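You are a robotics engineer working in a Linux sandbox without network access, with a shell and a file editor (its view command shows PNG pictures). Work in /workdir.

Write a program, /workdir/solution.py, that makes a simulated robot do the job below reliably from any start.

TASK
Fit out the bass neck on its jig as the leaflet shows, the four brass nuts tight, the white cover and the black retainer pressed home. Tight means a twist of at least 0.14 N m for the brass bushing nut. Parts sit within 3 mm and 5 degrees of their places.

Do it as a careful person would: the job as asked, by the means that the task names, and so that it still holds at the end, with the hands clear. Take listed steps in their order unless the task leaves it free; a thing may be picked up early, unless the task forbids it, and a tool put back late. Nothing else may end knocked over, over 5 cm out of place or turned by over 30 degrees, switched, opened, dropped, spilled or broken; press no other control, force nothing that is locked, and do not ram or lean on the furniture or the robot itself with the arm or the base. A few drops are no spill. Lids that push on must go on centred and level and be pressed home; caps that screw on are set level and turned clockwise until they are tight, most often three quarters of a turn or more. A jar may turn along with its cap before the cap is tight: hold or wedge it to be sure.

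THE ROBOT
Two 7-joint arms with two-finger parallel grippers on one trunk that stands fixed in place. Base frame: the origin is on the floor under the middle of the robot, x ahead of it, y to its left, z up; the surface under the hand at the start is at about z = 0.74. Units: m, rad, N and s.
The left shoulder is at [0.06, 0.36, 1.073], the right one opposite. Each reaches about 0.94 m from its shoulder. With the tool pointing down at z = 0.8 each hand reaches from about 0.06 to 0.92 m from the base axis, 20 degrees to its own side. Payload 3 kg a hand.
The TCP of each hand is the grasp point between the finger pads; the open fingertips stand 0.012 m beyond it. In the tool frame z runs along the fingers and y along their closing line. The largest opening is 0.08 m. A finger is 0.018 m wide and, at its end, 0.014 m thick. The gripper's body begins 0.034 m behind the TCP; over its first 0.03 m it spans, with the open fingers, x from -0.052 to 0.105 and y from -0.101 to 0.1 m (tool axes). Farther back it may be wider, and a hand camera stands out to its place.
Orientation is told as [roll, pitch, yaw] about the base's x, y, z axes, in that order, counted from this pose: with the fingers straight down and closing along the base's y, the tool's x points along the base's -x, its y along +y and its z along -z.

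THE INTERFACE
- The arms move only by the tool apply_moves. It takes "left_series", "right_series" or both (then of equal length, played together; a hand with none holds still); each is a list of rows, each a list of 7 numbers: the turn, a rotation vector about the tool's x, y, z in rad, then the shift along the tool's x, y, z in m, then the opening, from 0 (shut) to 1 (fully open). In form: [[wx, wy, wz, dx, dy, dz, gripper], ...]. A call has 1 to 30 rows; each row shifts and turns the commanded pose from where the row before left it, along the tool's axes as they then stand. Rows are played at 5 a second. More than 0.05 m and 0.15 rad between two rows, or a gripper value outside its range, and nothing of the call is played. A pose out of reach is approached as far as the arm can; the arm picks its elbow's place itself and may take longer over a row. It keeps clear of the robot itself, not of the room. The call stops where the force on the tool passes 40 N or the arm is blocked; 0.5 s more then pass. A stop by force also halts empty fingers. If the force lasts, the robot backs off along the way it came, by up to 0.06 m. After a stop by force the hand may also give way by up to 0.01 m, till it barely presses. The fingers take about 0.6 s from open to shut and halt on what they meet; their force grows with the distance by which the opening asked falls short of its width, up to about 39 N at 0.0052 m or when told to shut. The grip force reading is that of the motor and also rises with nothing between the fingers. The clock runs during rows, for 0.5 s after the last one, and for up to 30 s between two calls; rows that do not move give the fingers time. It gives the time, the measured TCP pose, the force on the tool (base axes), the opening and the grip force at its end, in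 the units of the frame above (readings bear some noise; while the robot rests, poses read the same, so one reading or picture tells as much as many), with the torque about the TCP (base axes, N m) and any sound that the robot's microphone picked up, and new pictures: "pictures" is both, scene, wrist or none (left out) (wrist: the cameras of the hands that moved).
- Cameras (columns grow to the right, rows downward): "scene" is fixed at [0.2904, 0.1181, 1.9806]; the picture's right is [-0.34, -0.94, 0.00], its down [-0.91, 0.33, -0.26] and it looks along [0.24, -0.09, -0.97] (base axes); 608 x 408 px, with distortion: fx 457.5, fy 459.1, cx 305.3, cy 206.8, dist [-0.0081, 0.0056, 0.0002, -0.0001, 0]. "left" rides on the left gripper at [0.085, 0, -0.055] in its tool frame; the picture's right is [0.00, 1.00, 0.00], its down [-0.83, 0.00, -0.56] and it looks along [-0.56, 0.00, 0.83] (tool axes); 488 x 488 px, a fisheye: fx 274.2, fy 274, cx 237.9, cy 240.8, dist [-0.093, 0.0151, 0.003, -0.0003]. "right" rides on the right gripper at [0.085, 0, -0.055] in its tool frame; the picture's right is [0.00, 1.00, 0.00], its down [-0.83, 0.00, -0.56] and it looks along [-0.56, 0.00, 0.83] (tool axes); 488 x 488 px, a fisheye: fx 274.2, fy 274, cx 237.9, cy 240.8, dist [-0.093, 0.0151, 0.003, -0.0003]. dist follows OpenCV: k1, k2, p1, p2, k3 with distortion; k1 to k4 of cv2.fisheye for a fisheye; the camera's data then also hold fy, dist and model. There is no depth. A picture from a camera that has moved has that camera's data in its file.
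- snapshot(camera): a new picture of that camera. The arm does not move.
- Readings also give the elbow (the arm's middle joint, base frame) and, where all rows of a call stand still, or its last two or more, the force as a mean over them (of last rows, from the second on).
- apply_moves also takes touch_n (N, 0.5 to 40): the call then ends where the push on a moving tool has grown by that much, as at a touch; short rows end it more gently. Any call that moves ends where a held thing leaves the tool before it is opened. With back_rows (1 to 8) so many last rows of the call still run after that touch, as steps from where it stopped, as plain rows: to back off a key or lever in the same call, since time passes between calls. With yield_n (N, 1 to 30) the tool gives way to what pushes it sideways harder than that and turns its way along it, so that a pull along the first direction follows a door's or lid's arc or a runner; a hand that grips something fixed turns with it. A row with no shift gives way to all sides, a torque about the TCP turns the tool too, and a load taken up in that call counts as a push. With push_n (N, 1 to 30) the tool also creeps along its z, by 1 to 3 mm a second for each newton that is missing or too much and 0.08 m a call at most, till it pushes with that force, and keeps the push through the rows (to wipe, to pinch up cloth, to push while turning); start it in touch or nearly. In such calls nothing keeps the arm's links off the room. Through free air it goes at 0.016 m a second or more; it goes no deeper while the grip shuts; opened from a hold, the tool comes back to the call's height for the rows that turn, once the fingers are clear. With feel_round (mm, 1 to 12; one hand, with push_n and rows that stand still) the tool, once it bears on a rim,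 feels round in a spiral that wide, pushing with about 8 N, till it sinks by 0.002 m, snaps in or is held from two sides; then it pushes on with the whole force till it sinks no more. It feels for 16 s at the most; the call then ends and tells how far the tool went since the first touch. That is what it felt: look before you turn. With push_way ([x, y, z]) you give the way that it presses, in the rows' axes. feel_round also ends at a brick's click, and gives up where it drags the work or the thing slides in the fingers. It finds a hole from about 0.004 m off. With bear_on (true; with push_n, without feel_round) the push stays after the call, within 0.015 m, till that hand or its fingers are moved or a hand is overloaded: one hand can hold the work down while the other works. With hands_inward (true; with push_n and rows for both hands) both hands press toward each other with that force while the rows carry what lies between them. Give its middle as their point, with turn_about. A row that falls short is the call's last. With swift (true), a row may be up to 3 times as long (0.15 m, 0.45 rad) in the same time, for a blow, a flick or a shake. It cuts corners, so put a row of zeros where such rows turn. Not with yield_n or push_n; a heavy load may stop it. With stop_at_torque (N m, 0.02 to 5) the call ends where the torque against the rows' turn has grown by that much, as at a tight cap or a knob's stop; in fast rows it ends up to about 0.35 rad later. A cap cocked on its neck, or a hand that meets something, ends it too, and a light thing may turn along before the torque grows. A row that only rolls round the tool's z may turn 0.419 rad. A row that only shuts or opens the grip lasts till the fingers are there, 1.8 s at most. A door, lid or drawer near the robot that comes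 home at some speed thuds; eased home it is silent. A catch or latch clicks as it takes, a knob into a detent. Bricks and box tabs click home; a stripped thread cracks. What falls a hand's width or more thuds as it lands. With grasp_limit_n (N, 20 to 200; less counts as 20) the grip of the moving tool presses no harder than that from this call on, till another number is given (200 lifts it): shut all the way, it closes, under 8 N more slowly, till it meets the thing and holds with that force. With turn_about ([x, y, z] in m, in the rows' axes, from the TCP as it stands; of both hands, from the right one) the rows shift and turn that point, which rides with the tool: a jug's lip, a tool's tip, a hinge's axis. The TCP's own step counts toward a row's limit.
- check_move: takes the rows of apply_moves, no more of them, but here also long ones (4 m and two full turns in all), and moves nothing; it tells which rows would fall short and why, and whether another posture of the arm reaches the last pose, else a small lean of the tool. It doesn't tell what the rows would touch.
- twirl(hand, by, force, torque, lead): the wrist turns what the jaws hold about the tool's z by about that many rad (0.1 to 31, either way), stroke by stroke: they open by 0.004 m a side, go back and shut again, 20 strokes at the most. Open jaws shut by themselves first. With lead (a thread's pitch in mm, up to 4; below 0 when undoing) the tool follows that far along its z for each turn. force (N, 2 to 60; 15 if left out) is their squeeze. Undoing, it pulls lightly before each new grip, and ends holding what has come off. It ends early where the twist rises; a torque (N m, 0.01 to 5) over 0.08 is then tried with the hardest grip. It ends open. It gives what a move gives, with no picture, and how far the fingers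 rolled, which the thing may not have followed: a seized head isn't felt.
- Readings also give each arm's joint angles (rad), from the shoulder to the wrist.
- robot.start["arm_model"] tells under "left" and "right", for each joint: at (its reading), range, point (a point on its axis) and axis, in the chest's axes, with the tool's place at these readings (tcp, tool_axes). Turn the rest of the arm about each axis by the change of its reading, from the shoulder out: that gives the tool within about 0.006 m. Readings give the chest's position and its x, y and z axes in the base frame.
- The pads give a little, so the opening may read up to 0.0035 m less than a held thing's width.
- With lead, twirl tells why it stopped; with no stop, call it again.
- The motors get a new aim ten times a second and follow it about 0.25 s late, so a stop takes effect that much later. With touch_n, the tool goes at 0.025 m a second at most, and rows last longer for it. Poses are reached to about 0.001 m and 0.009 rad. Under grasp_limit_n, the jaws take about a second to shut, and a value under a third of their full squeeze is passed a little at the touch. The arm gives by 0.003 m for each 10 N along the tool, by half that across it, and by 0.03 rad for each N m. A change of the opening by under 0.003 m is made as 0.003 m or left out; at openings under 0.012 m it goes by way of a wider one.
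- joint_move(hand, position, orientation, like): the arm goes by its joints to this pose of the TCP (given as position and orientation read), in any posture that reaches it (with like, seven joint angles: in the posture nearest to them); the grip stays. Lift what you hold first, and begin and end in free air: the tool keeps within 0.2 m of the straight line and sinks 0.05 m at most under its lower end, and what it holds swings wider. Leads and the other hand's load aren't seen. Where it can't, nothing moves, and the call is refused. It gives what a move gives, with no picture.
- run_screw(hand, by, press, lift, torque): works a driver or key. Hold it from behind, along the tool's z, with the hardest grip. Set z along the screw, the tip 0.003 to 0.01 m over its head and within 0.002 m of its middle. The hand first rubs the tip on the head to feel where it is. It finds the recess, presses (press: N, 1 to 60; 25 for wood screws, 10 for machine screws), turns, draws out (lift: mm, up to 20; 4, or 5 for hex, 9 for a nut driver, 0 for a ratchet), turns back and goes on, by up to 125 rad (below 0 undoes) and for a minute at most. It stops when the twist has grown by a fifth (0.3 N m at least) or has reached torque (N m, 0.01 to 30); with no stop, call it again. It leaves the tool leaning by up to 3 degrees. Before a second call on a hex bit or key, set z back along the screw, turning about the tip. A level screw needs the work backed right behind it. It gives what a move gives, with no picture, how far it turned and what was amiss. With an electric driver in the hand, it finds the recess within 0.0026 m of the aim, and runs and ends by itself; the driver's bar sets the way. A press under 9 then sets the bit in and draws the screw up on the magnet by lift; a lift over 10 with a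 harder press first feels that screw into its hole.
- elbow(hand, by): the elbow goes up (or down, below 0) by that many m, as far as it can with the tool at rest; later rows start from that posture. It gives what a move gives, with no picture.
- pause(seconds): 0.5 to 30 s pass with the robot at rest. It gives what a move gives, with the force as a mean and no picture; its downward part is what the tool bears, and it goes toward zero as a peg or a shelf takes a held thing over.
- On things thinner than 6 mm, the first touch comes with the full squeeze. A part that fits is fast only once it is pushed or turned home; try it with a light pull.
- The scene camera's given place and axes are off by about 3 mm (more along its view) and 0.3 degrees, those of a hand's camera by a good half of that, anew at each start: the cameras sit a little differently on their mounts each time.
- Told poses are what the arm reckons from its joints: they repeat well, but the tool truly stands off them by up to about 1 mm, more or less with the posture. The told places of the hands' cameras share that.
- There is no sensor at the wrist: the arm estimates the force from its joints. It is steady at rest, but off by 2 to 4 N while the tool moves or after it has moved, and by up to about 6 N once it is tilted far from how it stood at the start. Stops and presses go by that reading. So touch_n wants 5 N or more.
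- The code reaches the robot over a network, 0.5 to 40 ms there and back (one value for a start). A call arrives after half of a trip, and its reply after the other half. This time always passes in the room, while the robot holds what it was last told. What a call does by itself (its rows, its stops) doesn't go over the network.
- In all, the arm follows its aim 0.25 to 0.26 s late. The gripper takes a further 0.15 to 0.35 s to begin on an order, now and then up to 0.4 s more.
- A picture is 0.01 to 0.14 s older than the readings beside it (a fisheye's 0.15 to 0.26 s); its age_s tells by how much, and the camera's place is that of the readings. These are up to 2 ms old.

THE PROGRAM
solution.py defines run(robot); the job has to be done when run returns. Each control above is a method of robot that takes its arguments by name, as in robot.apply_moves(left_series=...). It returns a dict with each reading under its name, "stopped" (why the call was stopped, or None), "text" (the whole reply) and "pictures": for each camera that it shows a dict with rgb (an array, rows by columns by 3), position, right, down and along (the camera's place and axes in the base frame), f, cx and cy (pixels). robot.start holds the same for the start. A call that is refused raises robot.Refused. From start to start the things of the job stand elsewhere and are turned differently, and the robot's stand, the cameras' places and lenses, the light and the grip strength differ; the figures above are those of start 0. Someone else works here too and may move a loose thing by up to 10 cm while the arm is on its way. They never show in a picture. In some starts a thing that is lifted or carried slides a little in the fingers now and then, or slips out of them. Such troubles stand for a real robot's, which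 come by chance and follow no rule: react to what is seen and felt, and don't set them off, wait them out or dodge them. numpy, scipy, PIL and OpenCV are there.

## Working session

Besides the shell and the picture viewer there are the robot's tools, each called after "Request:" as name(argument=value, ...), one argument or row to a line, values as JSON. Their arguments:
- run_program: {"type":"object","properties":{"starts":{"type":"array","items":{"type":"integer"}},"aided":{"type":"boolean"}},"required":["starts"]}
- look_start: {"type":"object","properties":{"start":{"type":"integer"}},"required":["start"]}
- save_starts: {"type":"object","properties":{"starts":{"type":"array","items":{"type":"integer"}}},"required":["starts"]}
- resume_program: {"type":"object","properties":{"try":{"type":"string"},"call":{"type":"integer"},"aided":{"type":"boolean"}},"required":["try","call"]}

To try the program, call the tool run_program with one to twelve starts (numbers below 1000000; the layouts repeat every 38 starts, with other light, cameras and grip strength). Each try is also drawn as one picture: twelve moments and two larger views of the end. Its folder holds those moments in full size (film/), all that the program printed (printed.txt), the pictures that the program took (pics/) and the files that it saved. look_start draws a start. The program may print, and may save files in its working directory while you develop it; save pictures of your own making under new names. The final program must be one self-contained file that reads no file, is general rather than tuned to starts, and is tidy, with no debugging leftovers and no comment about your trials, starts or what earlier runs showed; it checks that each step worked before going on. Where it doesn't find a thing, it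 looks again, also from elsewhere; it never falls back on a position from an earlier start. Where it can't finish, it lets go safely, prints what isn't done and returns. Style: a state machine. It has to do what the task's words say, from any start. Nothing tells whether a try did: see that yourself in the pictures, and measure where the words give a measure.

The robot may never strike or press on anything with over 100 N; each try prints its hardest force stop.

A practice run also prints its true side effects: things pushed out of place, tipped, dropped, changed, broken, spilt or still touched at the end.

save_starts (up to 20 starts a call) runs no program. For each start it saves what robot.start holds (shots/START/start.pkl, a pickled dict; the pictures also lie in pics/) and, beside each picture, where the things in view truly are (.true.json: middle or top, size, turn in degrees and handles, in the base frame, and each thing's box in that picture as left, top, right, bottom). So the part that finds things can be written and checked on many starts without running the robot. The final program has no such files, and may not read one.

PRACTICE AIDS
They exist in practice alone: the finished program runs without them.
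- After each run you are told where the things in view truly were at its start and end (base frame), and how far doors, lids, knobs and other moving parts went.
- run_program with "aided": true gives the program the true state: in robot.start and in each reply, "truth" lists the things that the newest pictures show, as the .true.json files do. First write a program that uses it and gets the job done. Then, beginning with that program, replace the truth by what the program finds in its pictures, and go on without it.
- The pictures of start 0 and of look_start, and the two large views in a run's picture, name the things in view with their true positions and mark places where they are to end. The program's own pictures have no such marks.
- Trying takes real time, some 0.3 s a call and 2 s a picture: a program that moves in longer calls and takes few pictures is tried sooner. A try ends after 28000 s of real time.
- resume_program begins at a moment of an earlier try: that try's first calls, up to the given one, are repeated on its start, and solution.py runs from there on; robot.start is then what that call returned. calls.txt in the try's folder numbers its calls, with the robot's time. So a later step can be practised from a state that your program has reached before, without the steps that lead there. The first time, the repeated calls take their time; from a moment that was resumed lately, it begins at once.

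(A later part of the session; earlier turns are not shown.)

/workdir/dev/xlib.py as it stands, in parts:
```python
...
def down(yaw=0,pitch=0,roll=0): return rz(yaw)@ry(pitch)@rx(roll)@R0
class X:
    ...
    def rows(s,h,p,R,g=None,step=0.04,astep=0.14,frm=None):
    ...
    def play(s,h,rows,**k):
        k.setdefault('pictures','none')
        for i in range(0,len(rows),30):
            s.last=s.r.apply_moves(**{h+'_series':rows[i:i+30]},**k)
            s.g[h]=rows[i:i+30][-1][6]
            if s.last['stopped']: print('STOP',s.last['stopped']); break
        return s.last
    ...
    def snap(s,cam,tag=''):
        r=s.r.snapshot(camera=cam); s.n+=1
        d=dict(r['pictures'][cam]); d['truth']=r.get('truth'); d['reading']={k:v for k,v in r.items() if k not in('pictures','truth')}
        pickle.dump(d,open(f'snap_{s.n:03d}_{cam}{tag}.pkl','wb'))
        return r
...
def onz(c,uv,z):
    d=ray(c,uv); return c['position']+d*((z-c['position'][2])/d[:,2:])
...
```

View /workdir/view/a.png

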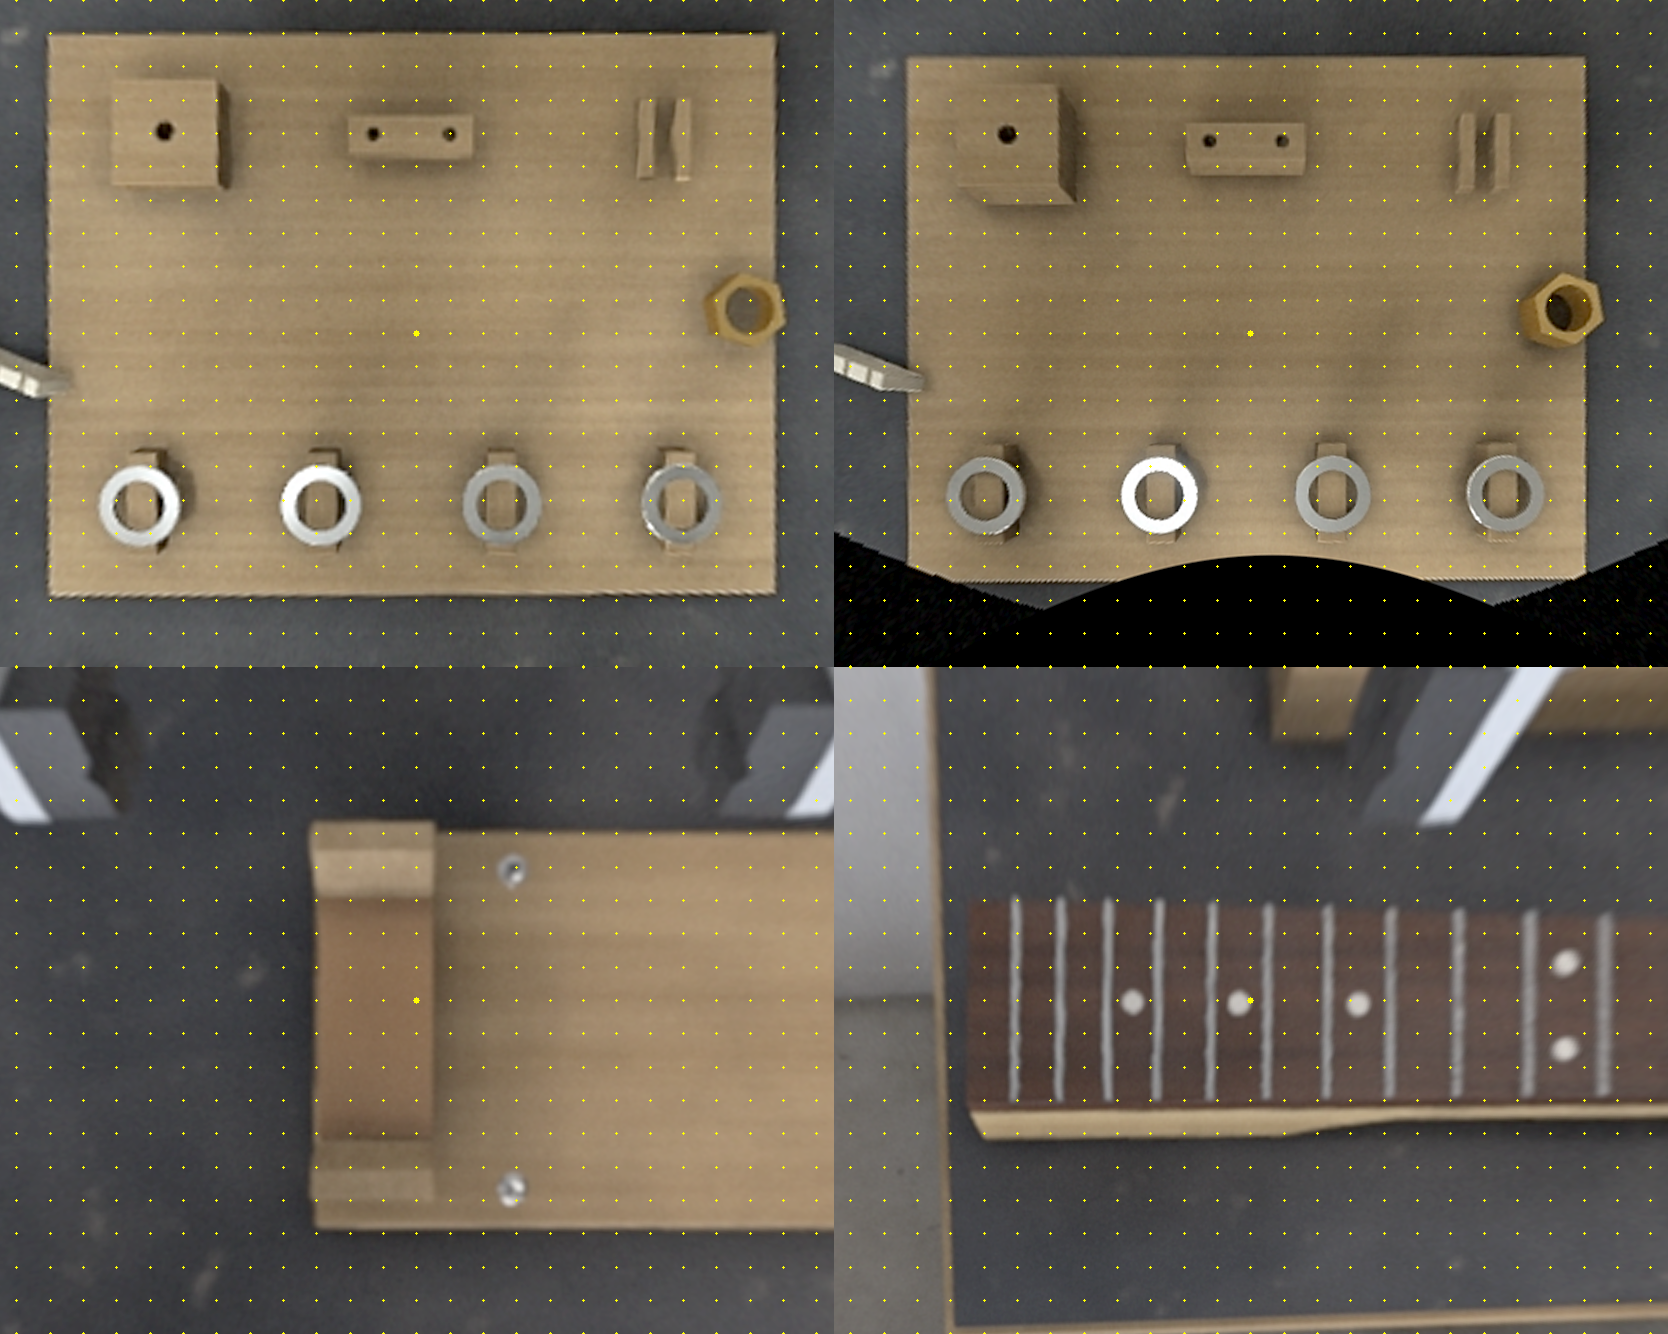

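View /workdir/view/b.png

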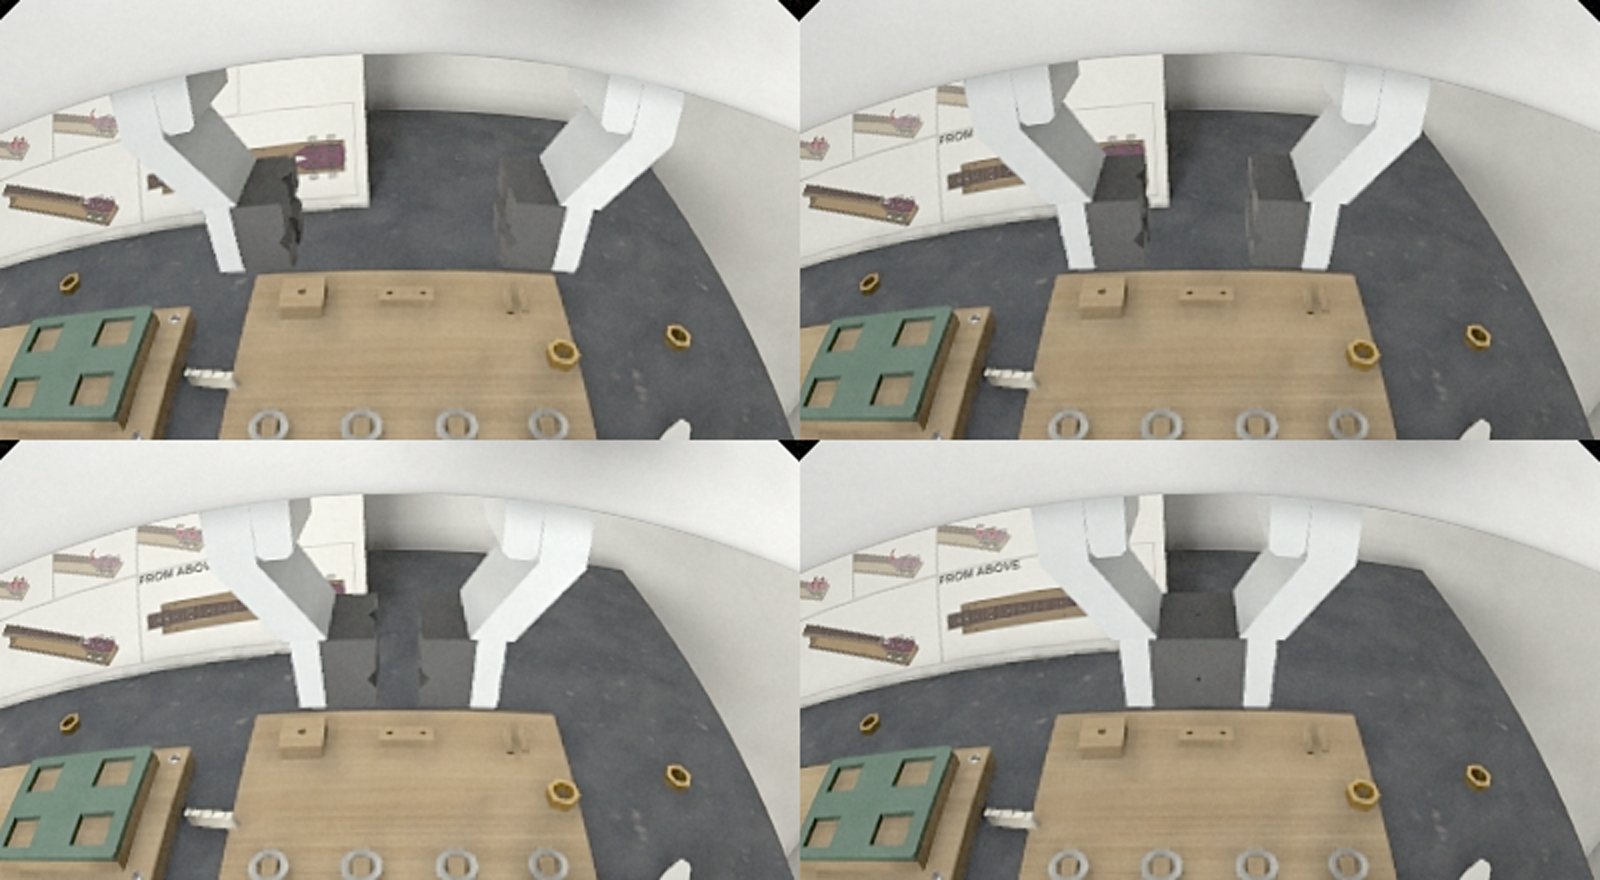

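```bash
cd /workdir; cat > dev/e3.py <<'E'
def both(x,tl,tr):
    a=x.rows('left',np.array(tl[0]),tl[1],step=0.05); b=x.rows('right',np.array(tr[0]),tr[1],step=0.05)
    n=max(len(a),len(b))+1; Z=[0,0,0,0,0,0,1.]
    a+=[Z]*(n-len(a)); b+=[Z]*(n-len(b))
    x.last=x.r.apply_moves(left_series=a,right_series=b,pictures='none')
    if x.last['stopped']: print(x.last['stopped'])
def run(robot):
    x=X(robot); t0=time.time(); print(t0)
    both(x,([0.50,0.30,1.10],down(0,0.15)),([0.50,-0.2,1.10],down(0,0.15)))
    x.snap('left','_over'); c=x.snap('right','_over')['pictures']['right']
    im=c['rgb'].astype(float)+10; im/=np.median(im[100:300,100:380].reshape(-1,3),0)
    m=(np.log(im[...,1]/im[...,0])>0.2)&(np.log(im[...,1]/im[...,2])>0.08)
    m=cv2.morphologyEx(m.astype(np.uint8),cv2.MORPH_OPEN,np.ones((2,2)))
    v,u=np.nonzero(m); G=np.median(onz(c,np.c_[u,v],.774),0); print('G',G,len(u))
    gx,gy=G[:2]
    both(x,([gx-0.12,gy+0.55,1.0],down(0,0.25)),([gx-0.17,gy-0.33,0.95],down(0,0.3))); x.snap('right','_sv'); x.snap('left','_sv')
    for px,py,yw,p in ((gx-0.17,gy-0.08,0,0.3),(gx+0.06,gy-0.38,0,0.15),(gx+0.06,gy-0.16,0,0.1)):
        x.play('right',x.rows('right',np.array([px,py,0.95]),down(yw,p),step=0.05)+[[0,0,0,0,0,0,1.]]); x.snap('right','_sv')
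    both(x,([gx-0.15,gy+0.15,0.95],down(0,0.3)),([gx-0.1,gy-0.4,1.0],down(0,0.0))); x.snap('left','_sv')
    x.play('left',x.rows('left',np.array([gx+0.04,gy+0.12,0.95]),down(0,0.1),step=0.05)+[[0,0,0,0,0,0,1.]]); x.snap('left','_sv')
    print(time.time(),time.time()-t0)
E
cat dev/xlib.py dev/e3.py > solution.py
```

```text
(no output)
```

Request:
run_program(
  starts=[0,2,3,10,12,15,19,20,21,24,27,35],
  aided=true,
)

```text
start 0: the program ran to its end; ended at 14 s after 16 calls; force stops 0; side effects: none; picture: runs/006_start0/film.png
truly, at the start (base frame, m): machine head middle [0.501, -0.208, 0.767], turned -87.0 degrees; machine head middle [0.472, -0.301, 0.767], turned -86.0 degrees; machine head middle [0.5, -0.118, 0.767], turned 25.0 degrees; machine head middle [0.538, -0.465, 0.767], turned -166.0 degrees; bass neck middle [0.479, 0.312, 0.753], turned -92.0 degrees; headstock washer middle [0.646, -0.203, 0.757], turned -102.0 degrees; headstock washer middle [0.635, -0.254, 0.757], turned -102.0 degrees; headstock washer middle [0.624, -0.305, 0.757], turned -102.0 degrees; headstock washer middle [0.614, -0.356, 0.757], turned -102.0 degrees; bone string nut middle [0.787, -0.286, 0.75], turned -128.0 degrees; brass bushing nut middle [0.425, -0.097, 0.744], turned 16.0 degrees; brass bushing nut middle [0.49, -0.345, 0.744], turned -77.0 degrees; brass bushing nut middle [0.565, -0.137, 0.744], turned 156.0 degrees; brass bushing nut middle [0.71, -0.13, 0.744], turned 101.0 degrees; truss rod cover middle [0.753, 0.073, 0.745], turned 38.0 degrees; round string retainer middle [0.741, 0.016, 0.75], turned -149.0 degrees
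truly, at the end (base frame, m): machine head middle [0.501, -0.208, 0.767], turned -87.0 degrees; machine head middle [0.472, -0.301, 0.767], turned -86.0 degrees; machine head middle [0.5, -0.118, 0.767], turned 25.0 degrees; machine head middle [0.538, -0.465, 0.767], turned -166.0 degrees; bass neck middle [0.479, 0.312, 0.753], turned -92.0 degrees; headstock washer middle [0.646, -0.203, 0.757], turned -102.0 degrees; headstock washer middle [0.635, -0.254, 0.757], turned -102.0 degrees; headstock washer middle [0.624, -0.305, 0.757], turned -102.0 degrees; headstock washer middle [0.614, -0.356, 0.757], turned -102.0 degrees; bone string nut middle [0.787, -0.286, 0.75], turned -128.0 degrees; brass bushing nut middle [0.425, -0.097, 0.744], turned 16.0 degrees; brass bushing nut middle [0.49, -0.345, 0.744], turned -77.0 degrees; brass bushing nut middle [0.565, -0.137, 0.744], turned 156.0 degrees; brass bushing nut middle [0.71, -0.13, 0.744], turned 101.0 degrees; truss rod cover middle [0.753, 0.073, 0.745], turned 38.0 degrees; round string retainer middle [0.741, 0.016, 0.75], turned -149.0 degrees
1798246099.7883239
G [ 0.66440479 -0.02961086  0.774     ] 870
1798246129.423954 29.6356303691864

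start 2: the program ran to its end; ended at 16 s after 16 calls; force stops 0; side effects: none; picture: runs/006_start2/film.png
truly, at the start (base frame, m): machine head middle [0.51, -0.335, 0.767], turned 176.0 degrees; machine head middle [0.419, -0.17, 0.767], turned 26.0 degrees; machine head middle [0.417, -0.466, 0.767], turned -157.0 degrees; machine head middle [0.433, -0.283, 0.767], turned 155.0 degrees; bass neck middle [0.408, 0.263, 0.753], turned -90.0 degrees; headstock washer middle [0.575, -0.177, 0.757], turned -90.0 degrees; headstock washer middle [0.575, -0.229, 0.757], turned -90.0 degrees; headstock washer middle [0.575, -0.281, 0.757], turned -90.0 degrees; headstock washer middle [0.575, -0.333, 0.757], turned -90.0 degrees; bone string nut middle [0.793, -0.352, 0.746], turned 163.0 degrees; brass bushing nut middle [0.751, -0.199, 0.744], turned 47.0 degrees; brass bushing nut middle [0.514, -0.026, 0.744], turned -151.0 degrees; brass bushing nut middle [0.719, -0.324, 0.75], turned 21.0 degrees; brass bushing nut middle [0.668, -0.297, 0.752], turned 146.0 degrees; truss rod cover middle [0.725, 0.009, 0.745], turned -139.0 degrees; round string retainer middle [0.505, -0.243, 0.75], turned -68.0 degrees
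truly, at the end (base frame, m): machine head middle [0.51, -0.335, 0.767], turned 176.0 degrees; machine head middle [0.419, -0.17, 0.767], turned 26.0 degrees; machine head middle [0.417, -0.466, 0.767], turned -157.0 degrees; machine head middle [0.433, -0.283, 0.767], turned 155.0 degrees; bass neck middle [0.408, 0.263, 0.753], turned -90.0 degrees; headstock washer middle [0.575, -0.177, 0.757], turned -90.0 degrees; headstock washer middle [0.575, -0.229, 0.757], turned -90.0 degrees; headstock washer middle [0.575, -0.281, 0.757], turned -90.0 degrees; headstock washer middle [0.575, -0.333, 0.757], turned -90.0 degrees; bone string nut middle [0.793, -0.352, 0.746], turned 163.0 degrees; brass bushing nut middle [0.751, -0.199, 0.744], turned 47.0 degrees; brass bushing nut middle [0.514, -0.026, 0.744], turned -151.0 degrees; brass bushing nut middle [0.719, -0.324, 0.75], turned 21.0 degrees; brass bushing nut middle [0.668, -0.297, 0.752], turned 146.0 degrees; truss rod cover middle [0.725, 0.009, 0.745], turned -139.0 degrees; round string retainer middle [0.505, -0.243, 0.75], turned -68.0 degrees
1798246065.7317379
G [ 0.61651743 -0.01617324  0.774     ] 554
1798246100.0183063 34.2865686416626

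start 3: the program ran to its end; ended at 15 s after 16 calls; force stops 0; side effects: none; picture: runs/006_start3/film.png
truly, at the start (base frame, m): machine head middle [0.463, -0.238, 0.767], turned 167.0 degrees; machine head middle [0.666, -0.523, 0.767], turned 160.0 degrees; machine head middle [0.494, -0.368, 0.767], turned -100.0 degrees; machine head middle [0.512, -0.5, 0.767], turned 119.0 degrees; bass neck middle [0.524, 0.213, 0.753], turned -87.0 degrees; headstock washer middle [0.625, -0.215, 0.757], turned -93.0 degrees; headstock washer middle [0.622, -0.267, 0.757], turned -93.0 degrees; headstock washer middle [0.62, -0.318, 0.757], turned -93.0 degrees; headstock washer middle [0.618, -0.37, 0.757], turned -93.0 degrees; bone string nut middle [0.599, -0.472, 0.746], turned 143.0 degrees; brass bushing nut middle [0.417, -0.114, 0.744], turned -175.0 degrees; brass bushing nut middle [0.764, -0.316, 0.75], turned -44.0 degrees; brass bushing nut middle [0.552, -0.432, 0.744], turned -171.0 degrees; brass bushing nut middle [0.5, -0.426, 0.744], turned -7.0 degrees; truss rod cover middle [0.747, -0.137, 0.745], turned -62.0 degrees; round string retainer middle [0.413, -0.294, 0.75], turned -158.0 degrees
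truly, at the end (base frame, m): machine head middle [0.463, -0.238, 0.767], turned 167.0 degrees; machine head middle [0.666, -0.523, 0.767], turned 160.0 degrees; machine head middle [0.494, -0.368, 0.767], turned -100.0 degrees; machine head middle [0.512, -0.5, 0.767], turned 119.0 degrees; bass neck middle [0.524, 0.213, 0.753], turned -87.0 degrees; headstock washer middle [0.625, -0.215, 0.757], turned -93.0 degrees; headstock washer middle [0.622, -0.267, 0.757], turned -93.0 degrees; headstock washer middle [0.62, -0.318, 0.757], turned -93.0 degrees; headstock washer middle [0.618, -0.37, 0.757], turned -93.0 degrees; bone string nut middle [0.599, -0.472, 0.746], turned 143.0 degrees; brass bushing nut middle [0.417, -0.114, 0.744], turned -175.0 degrees; brass bushing nut middle [0.764, -0.316, 0.75], turned -44.0 degrees; brass bushing nut middle [0.552, -0.432, 0.744], turned -171.0 degrees; brass bushing nut middle [0.5, -0.426, 0.744], turned -7.0 degrees; truss rod cover middle [0.747, -0.137, 0.745], turned -62.0 degrees; round string retainer middle [0.413, -0.294, 0.75], turned -158.0 degrees
1798246099.1730533
G [ 0.66513047 -0.07647071  0.774     ] 1304
1798246129.8055713 30.632519006729126

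start 10: the program ran to its end; ended at 16 s after 16 calls; force stops 0; side effects: none; picture: runs/006_start10/film.png
truly, at the start (base frame, m): machine head middle [0.768, 0.03, 0.767], turned -131.0 degrees; machine head middle [0.474, -0.261, 0.767], turned 142.0 degrees; machine head middle [0.437, -0.139, 0.767], turned 170.0 degrees; machine head middle [0.667, -0.359, 0.767], turned -90.0 degrees; bass neck middle [0.504, 0.343, 0.753], turned -92.0 degrees; headstock washer middle [0.625, -0.077, 0.757], turned -90.0 degrees; headstock washer middle [0.625, -0.129, 0.757], turned -90.0 degrees; headstock washer middle [0.625, -0.181, 0.757], turned -90.0 degrees; headstock washer middle [0.625, -0.233, 0.757], turned -90.0 degrees; bone string nut middle [0.731, -0.036, 0.746], turned -103.0 degrees; brass bushing nut middle [0.547, -0.166, 0.744], turned -5.0 degrees; brass bushing nut middle [0.51, -0.081, 0.744], turned 4.0 degrees; brass bushing nut middle [0.852, -0.196, 0.744], turned -81.0 degrees; brass bushing nut middle [0.442, -0.062, 0.744], turned 17.0 degrees; truss rod cover middle [0.575, 0.041, 0.745], turned -90.0 degrees; round string retainer middle [0.791, -0.064, 0.75], turned 162.0 degrees
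truly, at the end (base frame, m): machine head middle [0.768, 0.03, 0.767], turned -131.0 degrees; machine head middle [0.474, -0.261, 0.767], turned 142.0 degrees; machine head middle [0.437, -0.139, 0.767], turned 170.0 degrees; machine head middle [0.667, -0.359, 0.767], turned -90.0 degrees; bass neck middle [0.504, 0.343, 0.753], turned -92.0 degrees; headstock washer middle [0.625, -0.077, 0.757], turned -90.0 degrees; headstock washer middle [0.625, -0.129, 0.757], turned -90.0 degrees; headstock washer middle [0.625, -0.181, 0.757], turned -90.0 degrees; headstock washer middle [0.625, -0.233, 0.757], turned -90.0 degrees; bone string nut middle [0.731, -0.036, 0.746], turned -103.0 degrees; brass bushing nut middle [0.547, -0.166, 0.744], turned -5.0 degrees; brass bushing nut middle [0.51, -0.081, 0.744], turned 4.0 degrees; brass bushing nut middle [0.852, -0.196, 0.744], turned -81.0 degrees; brass bushing nut middle [0.442, -0.062, 0.744], turned 17.0 degrees; truss rod cover middle [0.575, 0.041, 0.745], turned -90.0 degrees; round string retainer middle [0.791, -0.064, 0.75], turned 162.0 degrees
1798246134.199154
G [0.66684485 0.07468717 0.774     ] 594
1798246163.3407888 29.141635417938232

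start 12: the program ran to its end; ended at 15 s after 16 calls; force stops 0; side effects: none; picture: runs/006_start12/film.png
truly, at the start (base frame, m): machine head middle [0.428, -0.094, 0.767], turned -90.0 degrees; machine head middle [0.444, -0.182, 0.767], turned -96.0 degrees; machine head middle [0.415, -0.398, 0.767], turned 75.0 degrees; machine head middle [0.581, -0.424, 0.767], turned 136.0 degrees; bass neck middle [0.463, 0.321, 0.753], turned -91.0 degrees; headstock washer middle [0.575, -0.127, 0.757], turned -90.0 degrees; headstock washer middle [0.575, -0.179, 0.757], turned -90.0 degrees; headstock washer middle [0.575, -0.231, 0.757], turned -90.0 degrees; headstock washer middle [0.575, -0.283, 0.757], turned -90.0 degrees; bone string nut middle [0.441, -0.137, 0.746], turned -76.0 degrees; brass bushing nut middle [0.501, -0.336, 0.744], turned 119.0 degrees; brass bushing nut middle [0.834, -0.207, 0.744], turned -31.0 degrees; brass bushing nut middle [0.474, -0.276, 0.744], turned 10.0 degrees; brass bushing nut middle [0.754, -0.223, 0.744], turned 158.0 degrees; truss rod cover middle [0.712, 0.131, 0.745], turned 27.0 degrees; round string retainer middle [0.559, -0.066, 0.746], turned 66.0 degrees
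truly, at the end (base frame, m): machine head middle [0.428, -0.094, 0.767], turned -90.0 degrees; machine head middle [0.444, -0.182, 0.767], turned -96.0 degrees; machine head middle [0.415, -0.398, 0.767], turned 75.0 degrees; machine head middle [0.581, -0.424, 0.767], turned 136.0 degrees; bass neck middle [0.463, 0.321, 0.753], turned -91.0 degrees; headstock washer middle [0.575, -0.127, 0.757], turned -90.0 degrees; headstock washer middle [0.575, -0.179, 0.757], turned -90.0 degrees; headstock washer middle [0.575, -0.231, 0.757], turned -90.0 degrees; headstock washer middle [0.575, -0.283, 0.757], turned -90.0 degrees; bone string nut middle [0.441, -0.137, 0.746], turned -76.0 degrees; brass bushing nut middle [0.501, -0.336, 0.744], turned 119.0 degrees; brass bushing nut middle [0.834, -0.207, 0.744], turned -31.0 degrees; brass bushing nut middle [0.474, -0.276, 0.744], turned 10.0 degrees; brass bushing nut middle [0.754, -0.223, 0.744], turned 158.0 degrees; truss rod cover middle [0.712, 0.131, 0.745], turned 27.0 degrees; round string retainer middle [0.559, -0.066, 0.746], turned 66.0 degrees
1798246135.809834
G [0.61515304 0.02238336 0.774     ] 733
1798246163.7036622 27.893828630447388

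start 15: the program ran to its end; ended at 14 s after 16 calls; force stops 0; side effects: none; picture: runs/006_start15/film.png
truly, at the start (base frame, m): machine head middle [0.427, -0.03, 0.767], turned 60.0 degrees; machine head middle [0.459, -0.308, 0.767], turned 149.0 degrees; machine head middle [0.491, -0.115, 0.767], turned -142.0 degrees; machine head middle [0.44, -0.212, 0.767], turned -160.0 degrees; bass neck middle [0.456, 0.392, 0.753], turned -91.0 degrees; headstock washer middle [0.575, -0.077, 0.757], turned -90.0 degrees; headstock washer middle [0.575, -0.129, 0.757], turned -90.0 degrees; headstock washer middle [0.575, -0.181, 0.757], turned -90.0 degrees; headstock washer middle [0.575, -0.233, 0.757], turned -90.0 degrees; bone string nut middle [0.517, -0.313, 0.746], turned -178.0 degrees; brass bushing nut middle [0.785, -0.211, 0.744], turned 115.0 degrees; brass bushing nut middle [0.565, -0.359, 0.744], turned -47.0 degrees; brass bushing nut middle [0.746, -0.004, 0.744], turned 114.0 degrees; brass bushing nut middle [0.51, -0.017, 0.744], turned 145.0 degrees; truss rod cover middle [0.677, -0.21, 0.753], turned 129.0 degrees; round string retainer middle [0.707, 0.157, 0.75], turned 21.0 degrees
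truly, at the end (base frame, m): machine head middle [0.427, -0.03, 0.767], turned 60.0 degrees; machine head middle [0.459, -0.308, 0.767], turned 149.0 degrees; machine head middle [0.491, -0.115, 0.767], turned -142.0 degrees; machine head middle [0.44, -0.212, 0.767], turned -160.0 degrees; bass neck middle [0.456, 0.392, 0.753], turned -91.0 degrees; headstock washer middle [0.575, -0.077, 0.757], turned -90.0 degrees; headstock washer middle [0.575, -0.129, 0.757], turned -90.0 degrees; headstock washer middle [0.575, -0.181, 0.757], turned -90.0 degrees; headstock washer middle [0.575, -0.233, 0.757], turned -90.0 degrees; bone string nut middle [0.517, -0.313, 0.746], turned -178.0 degrees; brass bushing nut middle [0.785, -0.211, 0.744], turned 115.0 degrees; brass bushing nut middle [0.565, -0.359, 0.744], turned -47.0 degrees; brass bushing nut middle [0.746, -0.004, 0.744], turned 114.0 degrees; brass bushing nut middle [0.51, -0.017, 0.744], turned 145.0 degrees; truss rod cover middle [0.677, -0.21, 0.753], turned 129.0 degrees; round string retainer middle [0.707, 0.157, 0.75], turned 21.0 degrees
1798246133.6893177
G [0.61909294 0.07530732 0.774     ] 477
1798246161.8467927 28.157475471496582

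start 19: the program ran to its end; ended at 17 s after 16 calls; force stops 0; side effects: none; picture: runs/006_start19/film.png
truly, at the start (base frame, m): machine head middle [0.675, -0.137, 0.767], turned -150.0 degrees; machine head middle [0.784, -0.483, 0.767], turned -72.0 degrees; machine head middle [0.553, -0.319, 0.767], turned 92.0 degrees; machine head middle [0.589, -0.394, 0.767], turned -118.0 degrees; bass neck middle [0.578, 0.232, 0.753], turned -89.0 degrees; headstock washer middle [0.725, -0.227, 0.757], turned -90.0 degrees; headstock washer middle [0.725, -0.279, 0.757], turned -90.0 degrees; headstock washer middle [0.725, -0.331, 0.757], turned -90.0 degrees; headstock washer middle [0.725, -0.383, 0.757], turned -90.0 degrees; bone string nut middle [0.64, -0.309, 0.746], turned 6.0 degrees; brass bushing nut middle [0.665, 0.061, 0.744], turned 134.0 degrees; brass bushing nut middle [0.929, -0.343, 0.744], turned -108.0 degrees; brass bushing nut middle [0.685, -0.478, 0.744], turned -143.0 degrees; brass bushing nut middle [0.593, -0.497, 0.744], turned 163.0 degrees; truss rod cover middle [0.84, -0.179, 0.745], turned -12.0 degrees; round string retainer middle [0.847, -0.087, 0.75], turned -9.0 degrees
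truly, at the end (base frame, m): machine head middle [0.675, -0.137, 0.767], turned -150.0 degrees; machine head middle [0.784, -0.483, 0.767], turned -72.0 degrees; machine head middle [0.553, -0.319, 0.767], turned 92.0 degrees; machine head middle [0.589, -0.394, 0.767], turned -118.0 degrees; bass neck middle [0.578, 0.232, 0.753], turned -89.0 degrees; headstock washer middle [0.725, -0.227, 0.757], turned -90.0 degrees; headstock washer middle [0.725, -0.279, 0.757], turned -90.0 degrees; headstock washer middle [0.725, -0.331, 0.757], turned -90.0 degrees; headstock washer middle [0.725, -0.383, 0.757], turned -90.0 degrees; bone string nut middle [0.64, -0.309, 0.746], turned 6.0 degrees; brass bushing nut middle [0.665, 0.061, 0.744], turned 134.0 degrees; brass bushing nut middle [0.929, -0.343, 0.744], turned -108.0 degrees; brass bushing nut middle [0.685, -0.478, 0.744], turned -143.0 degrees; brass bushing nut middle [0.593, -0.497, 0.744], turned 163.0 degrees; truss rod cover middle [0.84, -0.179, 0.745], turned -12.0 degrees; round string retainer middle [0.847, -0.087, 0.75], turned -9.0 degrees
1798246099.1348736
G [ 0.76379001 -0.07912497  0.774     ] 953
1798246133.7461565 34.61128377914429

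start 20: the program ran to its end; ended at 16 s after 16 calls; force stops 0; side effects: none; picture: runs/006_start20/film.png
truly, at the start (base frame, m): machine head middle [0.764, -0.113, 0.767], turned -119.0 degrees; machine head middle [0.577, -0.123, 0.767], turned -25.0 degrees; machine head middle [0.543, -0.386, 0.767], turned -165.0 degrees; machine head middle [0.455, -0.298, 0.767], turned -173.0 degrees; bass neck middle [0.462, 0.257, 0.753], turned -90.0 degrees; headstock washer middle [0.625, -0.227, 0.757], turned -90.0 degrees; headstock washer middle [0.625, -0.279, 0.757], turned -90.0 degrees; headstock washer middle [0.625, -0.331, 0.757], turned -90.0 degrees; headstock washer middle [0.625, -0.383, 0.757], turned -90.0 degrees; bone string nut middle [0.501, -0.221, 0.746], turned -49.0 degrees; brass bushing nut middle [0.706, -0.239, 0.752], turned -177.0 degrees; brass bushing nut middle [0.463, -0.457, 0.744], turned -49.0 degrees; brass bushing nut middle [0.629, -0.458, 0.744], turned 75.0 degrees; brass bushing nut middle [0.479, -0.165, 0.744], turned 42.0 degrees; truss rod cover middle [0.739, -0.033, 0.745], turned 118.0 degrees; round string retainer middle [0.671, -0.185, 0.754], turned -29.0 degrees
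truly, at the end (base frame, m): machine head middle [0.764, -0.113, 0.767], turned -119.0 degrees; machine head middle [0.577, -0.123, 0.767], turned -25.0 degrees; machine head middle [0.543, -0.386, 0.767], turned -165.0 degrees; machine head middle [0.455, -0.298, 0.767], turned -173.0 degrees; bass neck middle [0.462, 0.257, 0.753], turned -90.0 degrees; headstock washer middle [0.625, -0.227, 0.757], turned -90.0 degrees; headstock washer middle [0.625, -0.279, 0.757], turned -90.0 degrees; headstock washer middle [0.625, -0.331, 0.757], turned -90.0 degrees; headstock washer middle [0.625, -0.383, 0.757], turned -90.0 degrees; bone string nut middle [0.501, -0.221, 0.746], turned -49.0 degrees; brass bushing nut middle [0.706, -0.239, 0.752], turned -177.0 degrees; brass bushing nut middle [0.463, -0.457, 0.744], turned -49.0 degrees; brass bushing nut middle [0.629, -0.458, 0.744], turned 75.0 degrees; brass bushing nut middle [0.479, -0.165, 0.744], turned 42.0 degrees; truss rod cover middle [0.739, -0.033, 0.745], turned 118.0 degrees; round string retainer middle [0.671, -0.185, 0.754], turned -29.0 degrees
1798246063.7600167
G [ 0.66452782 -0.0726352   0.774     ] 1185
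1798246097.5921538 33.83213758468628

start 21: the program ran to its end; ended at 15 s after 16 calls; force stops 0; side effects: none; picture: runs/006_start21/film.png
truly, at the start (base frame, m): machine head middle [0.441, -0.103, 0.767], turned -92.0 degrees; machine head middle [0.44, -0.196, 0.767], turned 126.0 degrees; machine head middle [0.441, -0.289, 0.767], turned 151.0 degrees; machine head middle [0.489, -0.381, 0.767], turned -82.0 degrees; bass neck middle [0.446, 0.349, 0.753], turned -91.0 degrees; headstock washer middle [0.575, -0.077, 0.757], turned -90.0 degrees; headstock washer middle [0.575, -0.129, 0.757], turned -90.0 degrees; headstock washer middle [0.575, -0.181, 0.757], turned -90.0 degrees; headstock washer middle [0.575, -0.233, 0.757], turned -90.0 degrees; bone string nut middle [0.739, -0.047, 0.746], turned -68.0 degrees; brass bushing nut middle [0.52, 0.105, 0.744], turned 1.0 degrees; brass bushing nut middle [0.537, 0.224, 0.744], turned -107.0 degrees; brass bushing nut middle [0.749, 0.009, 0.744], turned -10.0 degrees; brass bushing nut middle [0.506, -0.062, 0.744], turned 93.0 degrees; truss rod cover middle [0.885, -0.174, 0.745], turned 143.0 degrees; round string retainer middle [0.664, -0.262, 0.758], turned 28.0 degrees
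truly, at the end (base frame, m): machine head middle [0.441, -0.103, 0.767], turned -92.0 degrees; machine head middle [0.44, -0.196, 0.767], turned 126.0 degrees; machine head middle [0.441, -0.289, 0.767], turned 151.0 degrees; machine head middle [0.489, -0.381, 0.767], turned -82.0 degrees; bass neck middle [0.446, 0.349, 0.753], turned -91.0 degrees; headstock washer middle [0.575, -0.077, 0.757], turned -90.0 degrees; headstock washer middle [0.575, -0.129, 0.757], turned -90.0 degrees; headstock washer middle [0.575, -0.181, 0.757], turned -90.0 degrees; headstock washer middle [0.575, -0.233, 0.757], turned -90.0 degrees; bone string nut middle [0.739, -0.047, 0.746], turned -68.0 degrees; brass bushing nut middle [0.52, 0.105, 0.744], turned 1.0 degrees; brass bushing nut middle [0.537, 0.224, 0.744], turned -107.0 degrees; brass bushing nut middle [0.749, 0.009, 0.744], turned -10.0 degrees; brass bushing nut middle [0.506, -0.062, 0.744], turned 93.0 degrees; truss rod cover middle [0.885, -0.174, 0.745], turned 143.0 degrees; round string retainer middle [0.664, -0.262, 0.758], turned 28.0 degrees
1798246134.3527808
G [0.61841225 0.07611331 0.774     ] 453
1798246163.6701062 29.317326068878174

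start 24: the program ran to its end; ended at 15 s after 16 calls; force stops 0; side effects: none; picture: runs/006_start24/film.png
truly, at the start (base frame, m): machine head middle [0.47, -0.176, 0.767], turned 176.0 degrees; machine head middle [0.548, -0.178, 0.767], turned -82.0 degrees; machine head middle [0.61, -0.428, 0.767], turned -104.0 degrees; machine head middle [0.582, -0.293, 0.767], turned -13.0 degrees; bass neck middle [0.569, 0.295, 0.753], turned -87.0 degrees; headstock washer middle [0.675, -0.127, 0.757], turned -90.0 degrees; headstock washer middle [0.675, -0.179, 0.757], turned -90.0 degrees; headstock washer middle [0.675, -0.231, 0.757], turned -90.0 degrees; headstock washer middle [0.675, -0.283, 0.757], turned -90.0 degrees; bone string nut middle [0.8, -0.049, 0.746], turned -161.0 degrees; brass bushing nut middle [0.834, 0.002, 0.744], turned 95.0 degrees; brass bushing nut middle [0.792, -0.169, 0.752], turned -18.0 degrees; brass bushing nut middle [0.591, -0.372, 0.744], turned -141.0 degrees; brass bushing nut middle [0.526, -0.279, 0.744], turned -4.0 degrees; truss rod cover middle [0.704, -0.357, 0.745], turned 140.0 degrees; round string retainer middle [0.813, 0.111, 0.75], turned 13.0 degrees
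truly, at the end (base frame, m): machine head middle [0.47, -0.176, 0.767], turned 176.0 degrees; machine head middle [0.548, -0.178, 0.767], turned -82.0 degrees; machine head middle [0.61, -0.428, 0.767], turned -104.0 degrees; machine head middle [0.582, -0.293, 0.767], turned -13.0 degrees; bass neck middle [0.569, 0.295, 0.753], turned -87.0 degrees; headstock washer middle [0.675, -0.127, 0.757], turned -90.0 degrees; headstock washer middle [0.675, -0.179, 0.757], turned -90.0 degrees; headstock washer middle [0.675, -0.231, 0.757], turned -90.0 degrees; headstock washer middle [0.675, -0.283, 0.757], turned -90.0 degrees; bone string nut middle [0.8, -0.049, 0.746], turned -161.0 degrees; brass bushing nut middle [0.834, 0.002, 0.744], turned 95.0 degrees; brass bushing nut middle [0.792, -0.169, 0.752], turned -18.0 degrees; brass bushing nut middle [0.591, -0.372, 0.744], turned -141.0 degrees; brass bushing nut middle [0.526, -0.279, 0.744], turned -4.0 degrees; truss rod cover middle [0.704, -0.357, 0.745], turned 140.0 degrees; round string retainer middle [0.813, 0.111, 0.75], turned 13.0 degrees
1798246062.638815
G [0.71629527 0.02066652 0.774     ] 761
1798246094.598095 31.959280490875244

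start 27: the program ran to its end; ended at 15 s after 16 calls; force stops 0; side effects: none; picture: runs/006_start27/film.png
truly, at the start (base frame, m): machine head middle [0.374, -0.012, 0.767], turned -31.0 degrees; machine head middle [0.29, 0.032, 0.767], turned 116.0 degrees; machine head middle [0.535, -0.23, 0.767], turned 13.0 degrees; machine head middle [0.389, -0.153, 0.767], turned 84.0 degrees; bass neck middle [0.346, 0.47, 0.753], turned -95.0 degrees; headstock washer middle [0.475, 0.023, 0.757], turned -90.0 degrees; headstock washer middle [0.475, -0.029, 0.757], turned -90.0 degrees; headstock washer middle [0.475, -0.081, 0.757], turned -90.0 degrees; headstock washer middle [0.475, -0.133, 0.757], turned -90.0 degrees; bone string nut middle [0.769, -0.113, 0.746], turned 104.0 degrees; brass bushing nut middle [0.338, -0.082, 0.744], turned -74.0 degrees; brass bushing nut middle [0.469, -0.224, 0.744], turned 85.0 degrees; brass bushing nut middle [0.517, -0.152, 0.752], turned -113.0 degrees; brass bushing nut middle [0.281, -0.07, 0.744], turned 118.0 degrees; truss rod cover middle [0.619, -0.095, 0.749], turned -116.0 degrees; round string retainer middle [0.528, 0.009, 0.758], turned -67.0 degrees
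truly, at the end (base frame, m): machine head middle [0.374, -0.012, 0.767], turned -31.0 degrees; machine head middle [0.29, 0.032, 0.767], turned 116.0 degrees; machine head middle [0.535, -0.23, 0.767], turned 13.0 degrees; machine head middle [0.389, -0.153, 0.767], turned 84.0 degrees; bass neck middle [0.346, 0.47, 0.753], turned -95.0 degrees; headstock washer middle [0.475, 0.023, 0.757], turned -90.0 degrees; headstock washer middle [0.475, -0.029, 0.757], turned -90.0 degrees; headstock washer middle [0.475, -0.081, 0.757], turned -90.0 degrees; headstock washer middle [0.475, -0.133, 0.757], turned -90.0 degrees; bone string nut middle [0.769, -0.113, 0.746], turned 104.0 degrees; brass bushing nut middle [0.338, -0.082, 0.744], turned -74.0 degrees; brass bushing nut middle [0.469, -0.224, 0.744], turned 85.0 degrees; brass bushing nut middle [0.517, -0.152, 0.752], turned -113.0 degrees; brass bushing nut middle [0.281, -0.07, 0.744], turned 118.0 degrees; truss rod cover middle [0.619, -0.095, 0.749], turned -116.0 degrees; round string retainer middle [0.528, 0.009, 0.758], turned -67.0 degrees
1798246061.8923883
G [0.51332563 0.17398907 0.774     ] 352
1798246091.2442675 29.351879358291626

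start 35: the program ran to its end; ended at 14 s after 16 calls; force stops 0; side effects: none; picture: runs/006_start35/film.png
truly, at the start (base frame, m): machine head middle [0.523, -0.22, 0.767], turned -64.0 degrees; machine head middle [0.657, -0.421, 0.767], turned 25.0 degrees; machine head middle [0.535, -0.135, 0.767], turned -156.0 degrees; machine head middle [0.56, -0.344, 0.767], turned -85.0 degrees; bass neck middle [0.523, 0.307, 0.753], turned -87.0 degrees; headstock washer middle [0.675, -0.177, 0.757], turned -90.0 degrees; headstock washer middle [0.675, -0.229, 0.757], turned -90.0 degrees; headstock washer middle [0.675, -0.281, 0.757], turned -90.0 degrees; headstock washer middle [0.675, -0.333, 0.757], turned -90.0 degrees; bone string nut middle [0.81, 0.115, 0.746], turned 19.0 degrees; brass bushing nut middle [0.882, -0.348, 0.744], turned -89.0 degrees; brass bushing nut middle [0.6, -0.162, 0.744], turned -56.0 degrees; brass bushing nut middle [0.875, -0.222, 0.744], turned 149.0 degrees; brass bushing nut middle [0.858, -0.388, 0.744], turned -140.0 degrees; truss rod cover middle [0.924, -0.23, 0.745], turned 177.0 degrees; round string retainer middle [0.783, -0.364, 0.758], turned -74.0 degrees
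truly, at the end (base frame, m): machine head middle [0.523, -0.22, 0.767], turned -64.0 degrees; machine head middle [0.657, -0.421, 0.767], turned 25.0 degrees; machine head middle [0.535, -0.135, 0.767], turned -156.0 degrees; machine head middle [0.56, -0.344, 0.767], turned -85.0 degrees; bass neck middle [0.523, 0.307, 0.753], turned -87.0 degrees; headstock washer middle [0.675, -0.177, 0.757], turned -90.0 degrees; headstock washer middle [0.675, -0.229, 0.757], turned -90.0 degrees; headstock washer middle [0.675, -0.281, 0.757], turned -90.0 degrees; headstock washer middle [0.675, -0.333, 0.757], turned -90.0 degrees; bone string nut middle [0.81, 0.115, 0.746], turned 19.0 degrees; brass bushing nut middle [0.882, -0.348, 0.744], turned -89.0 degrees; brass bushing nut middle [0.6, -0.162, 0.744], turned -56.0 degrees; brass bushing nut middle [0.875, -0.222, 0.744], turned 149.0 degrees; brass bushing nut middle [0.858, -0.388, 0.744], turned -140.0 degrees; truss rod cover middle [0.924, -0.23, 0.745], turned 177.0 degrees; round string retainer middle [0.783, -0.364, 0.758], turned -74.0 degrees
1798246102.241769
G [ 0.71432276 -0.02954292  0.774     ] 1091
1798246132.741965 30.50019645690918
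```

```bash
cd /workdir; for d in $(ls -d runs/* | tail -12); do echo $d $(cat $d/printed.txt); done
```

```text
runs/006_start0 1798246099.7883239 G [ 0.66440479 -0.02961086 0.774 ] 870 1798246129.423954 29.6356303691864
runs/006_start10 1798246134.199154 G [0.66684485 0.07468717 0.774 ] 594 1798246163.3407888 29.141635417938232
runs/006_start12 1798246135.809834 G [0.61515304 0.02238336 0.774 ] 733 1798246163.7036622 27.893828630447388
runs/006_start15 1798246133.6893177 G [0.61909294 0.07530732 0.774 ] 477 1798246161.8467927 28.157475471496582
runs/006_start19 1798246099.1348736 G [ 0.76379001 -0.07912497 0.774 ] 953 1798246133.7461565 34.61128377914429
runs/006_start2 1798246065.7317379 G [ 0.61651743 -0.01617324 0.774 ] 554 1798246100.0183063 34.2865686416626
runs/006_start20 1798246063.7600167 G [ 0.66452782 -0.0726352 0.774 ] 1185 1798246097.5921538 33.83213758468628
runs/006_start21 1798246134.3527808 G [0.61841225 0.07611331 0.774 ] 453 1798246163.6701062 29.317326068878174
runs/006_start24 1798246062.638815 G [0.71629527 0.02066652 0.774 ] 761 1798246094.598095 31.959280490875244
runs/006_start27 1798246061.8923883 G [0.51332563 0.17398907 0.774 ] 352 1798246091.2442675 29.351879358291626
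runs/006_start3 1798246099.1730533 G [ 0.66513047 -0.07647071 0.774 ] 1304 1798246129.8055713 30.632519006729126
runs/006_start35 1798246102.241769 G [ 0.71432276 -0.02954292 0.774 ] 1091 1798246132.741965 30.50019645690918
```

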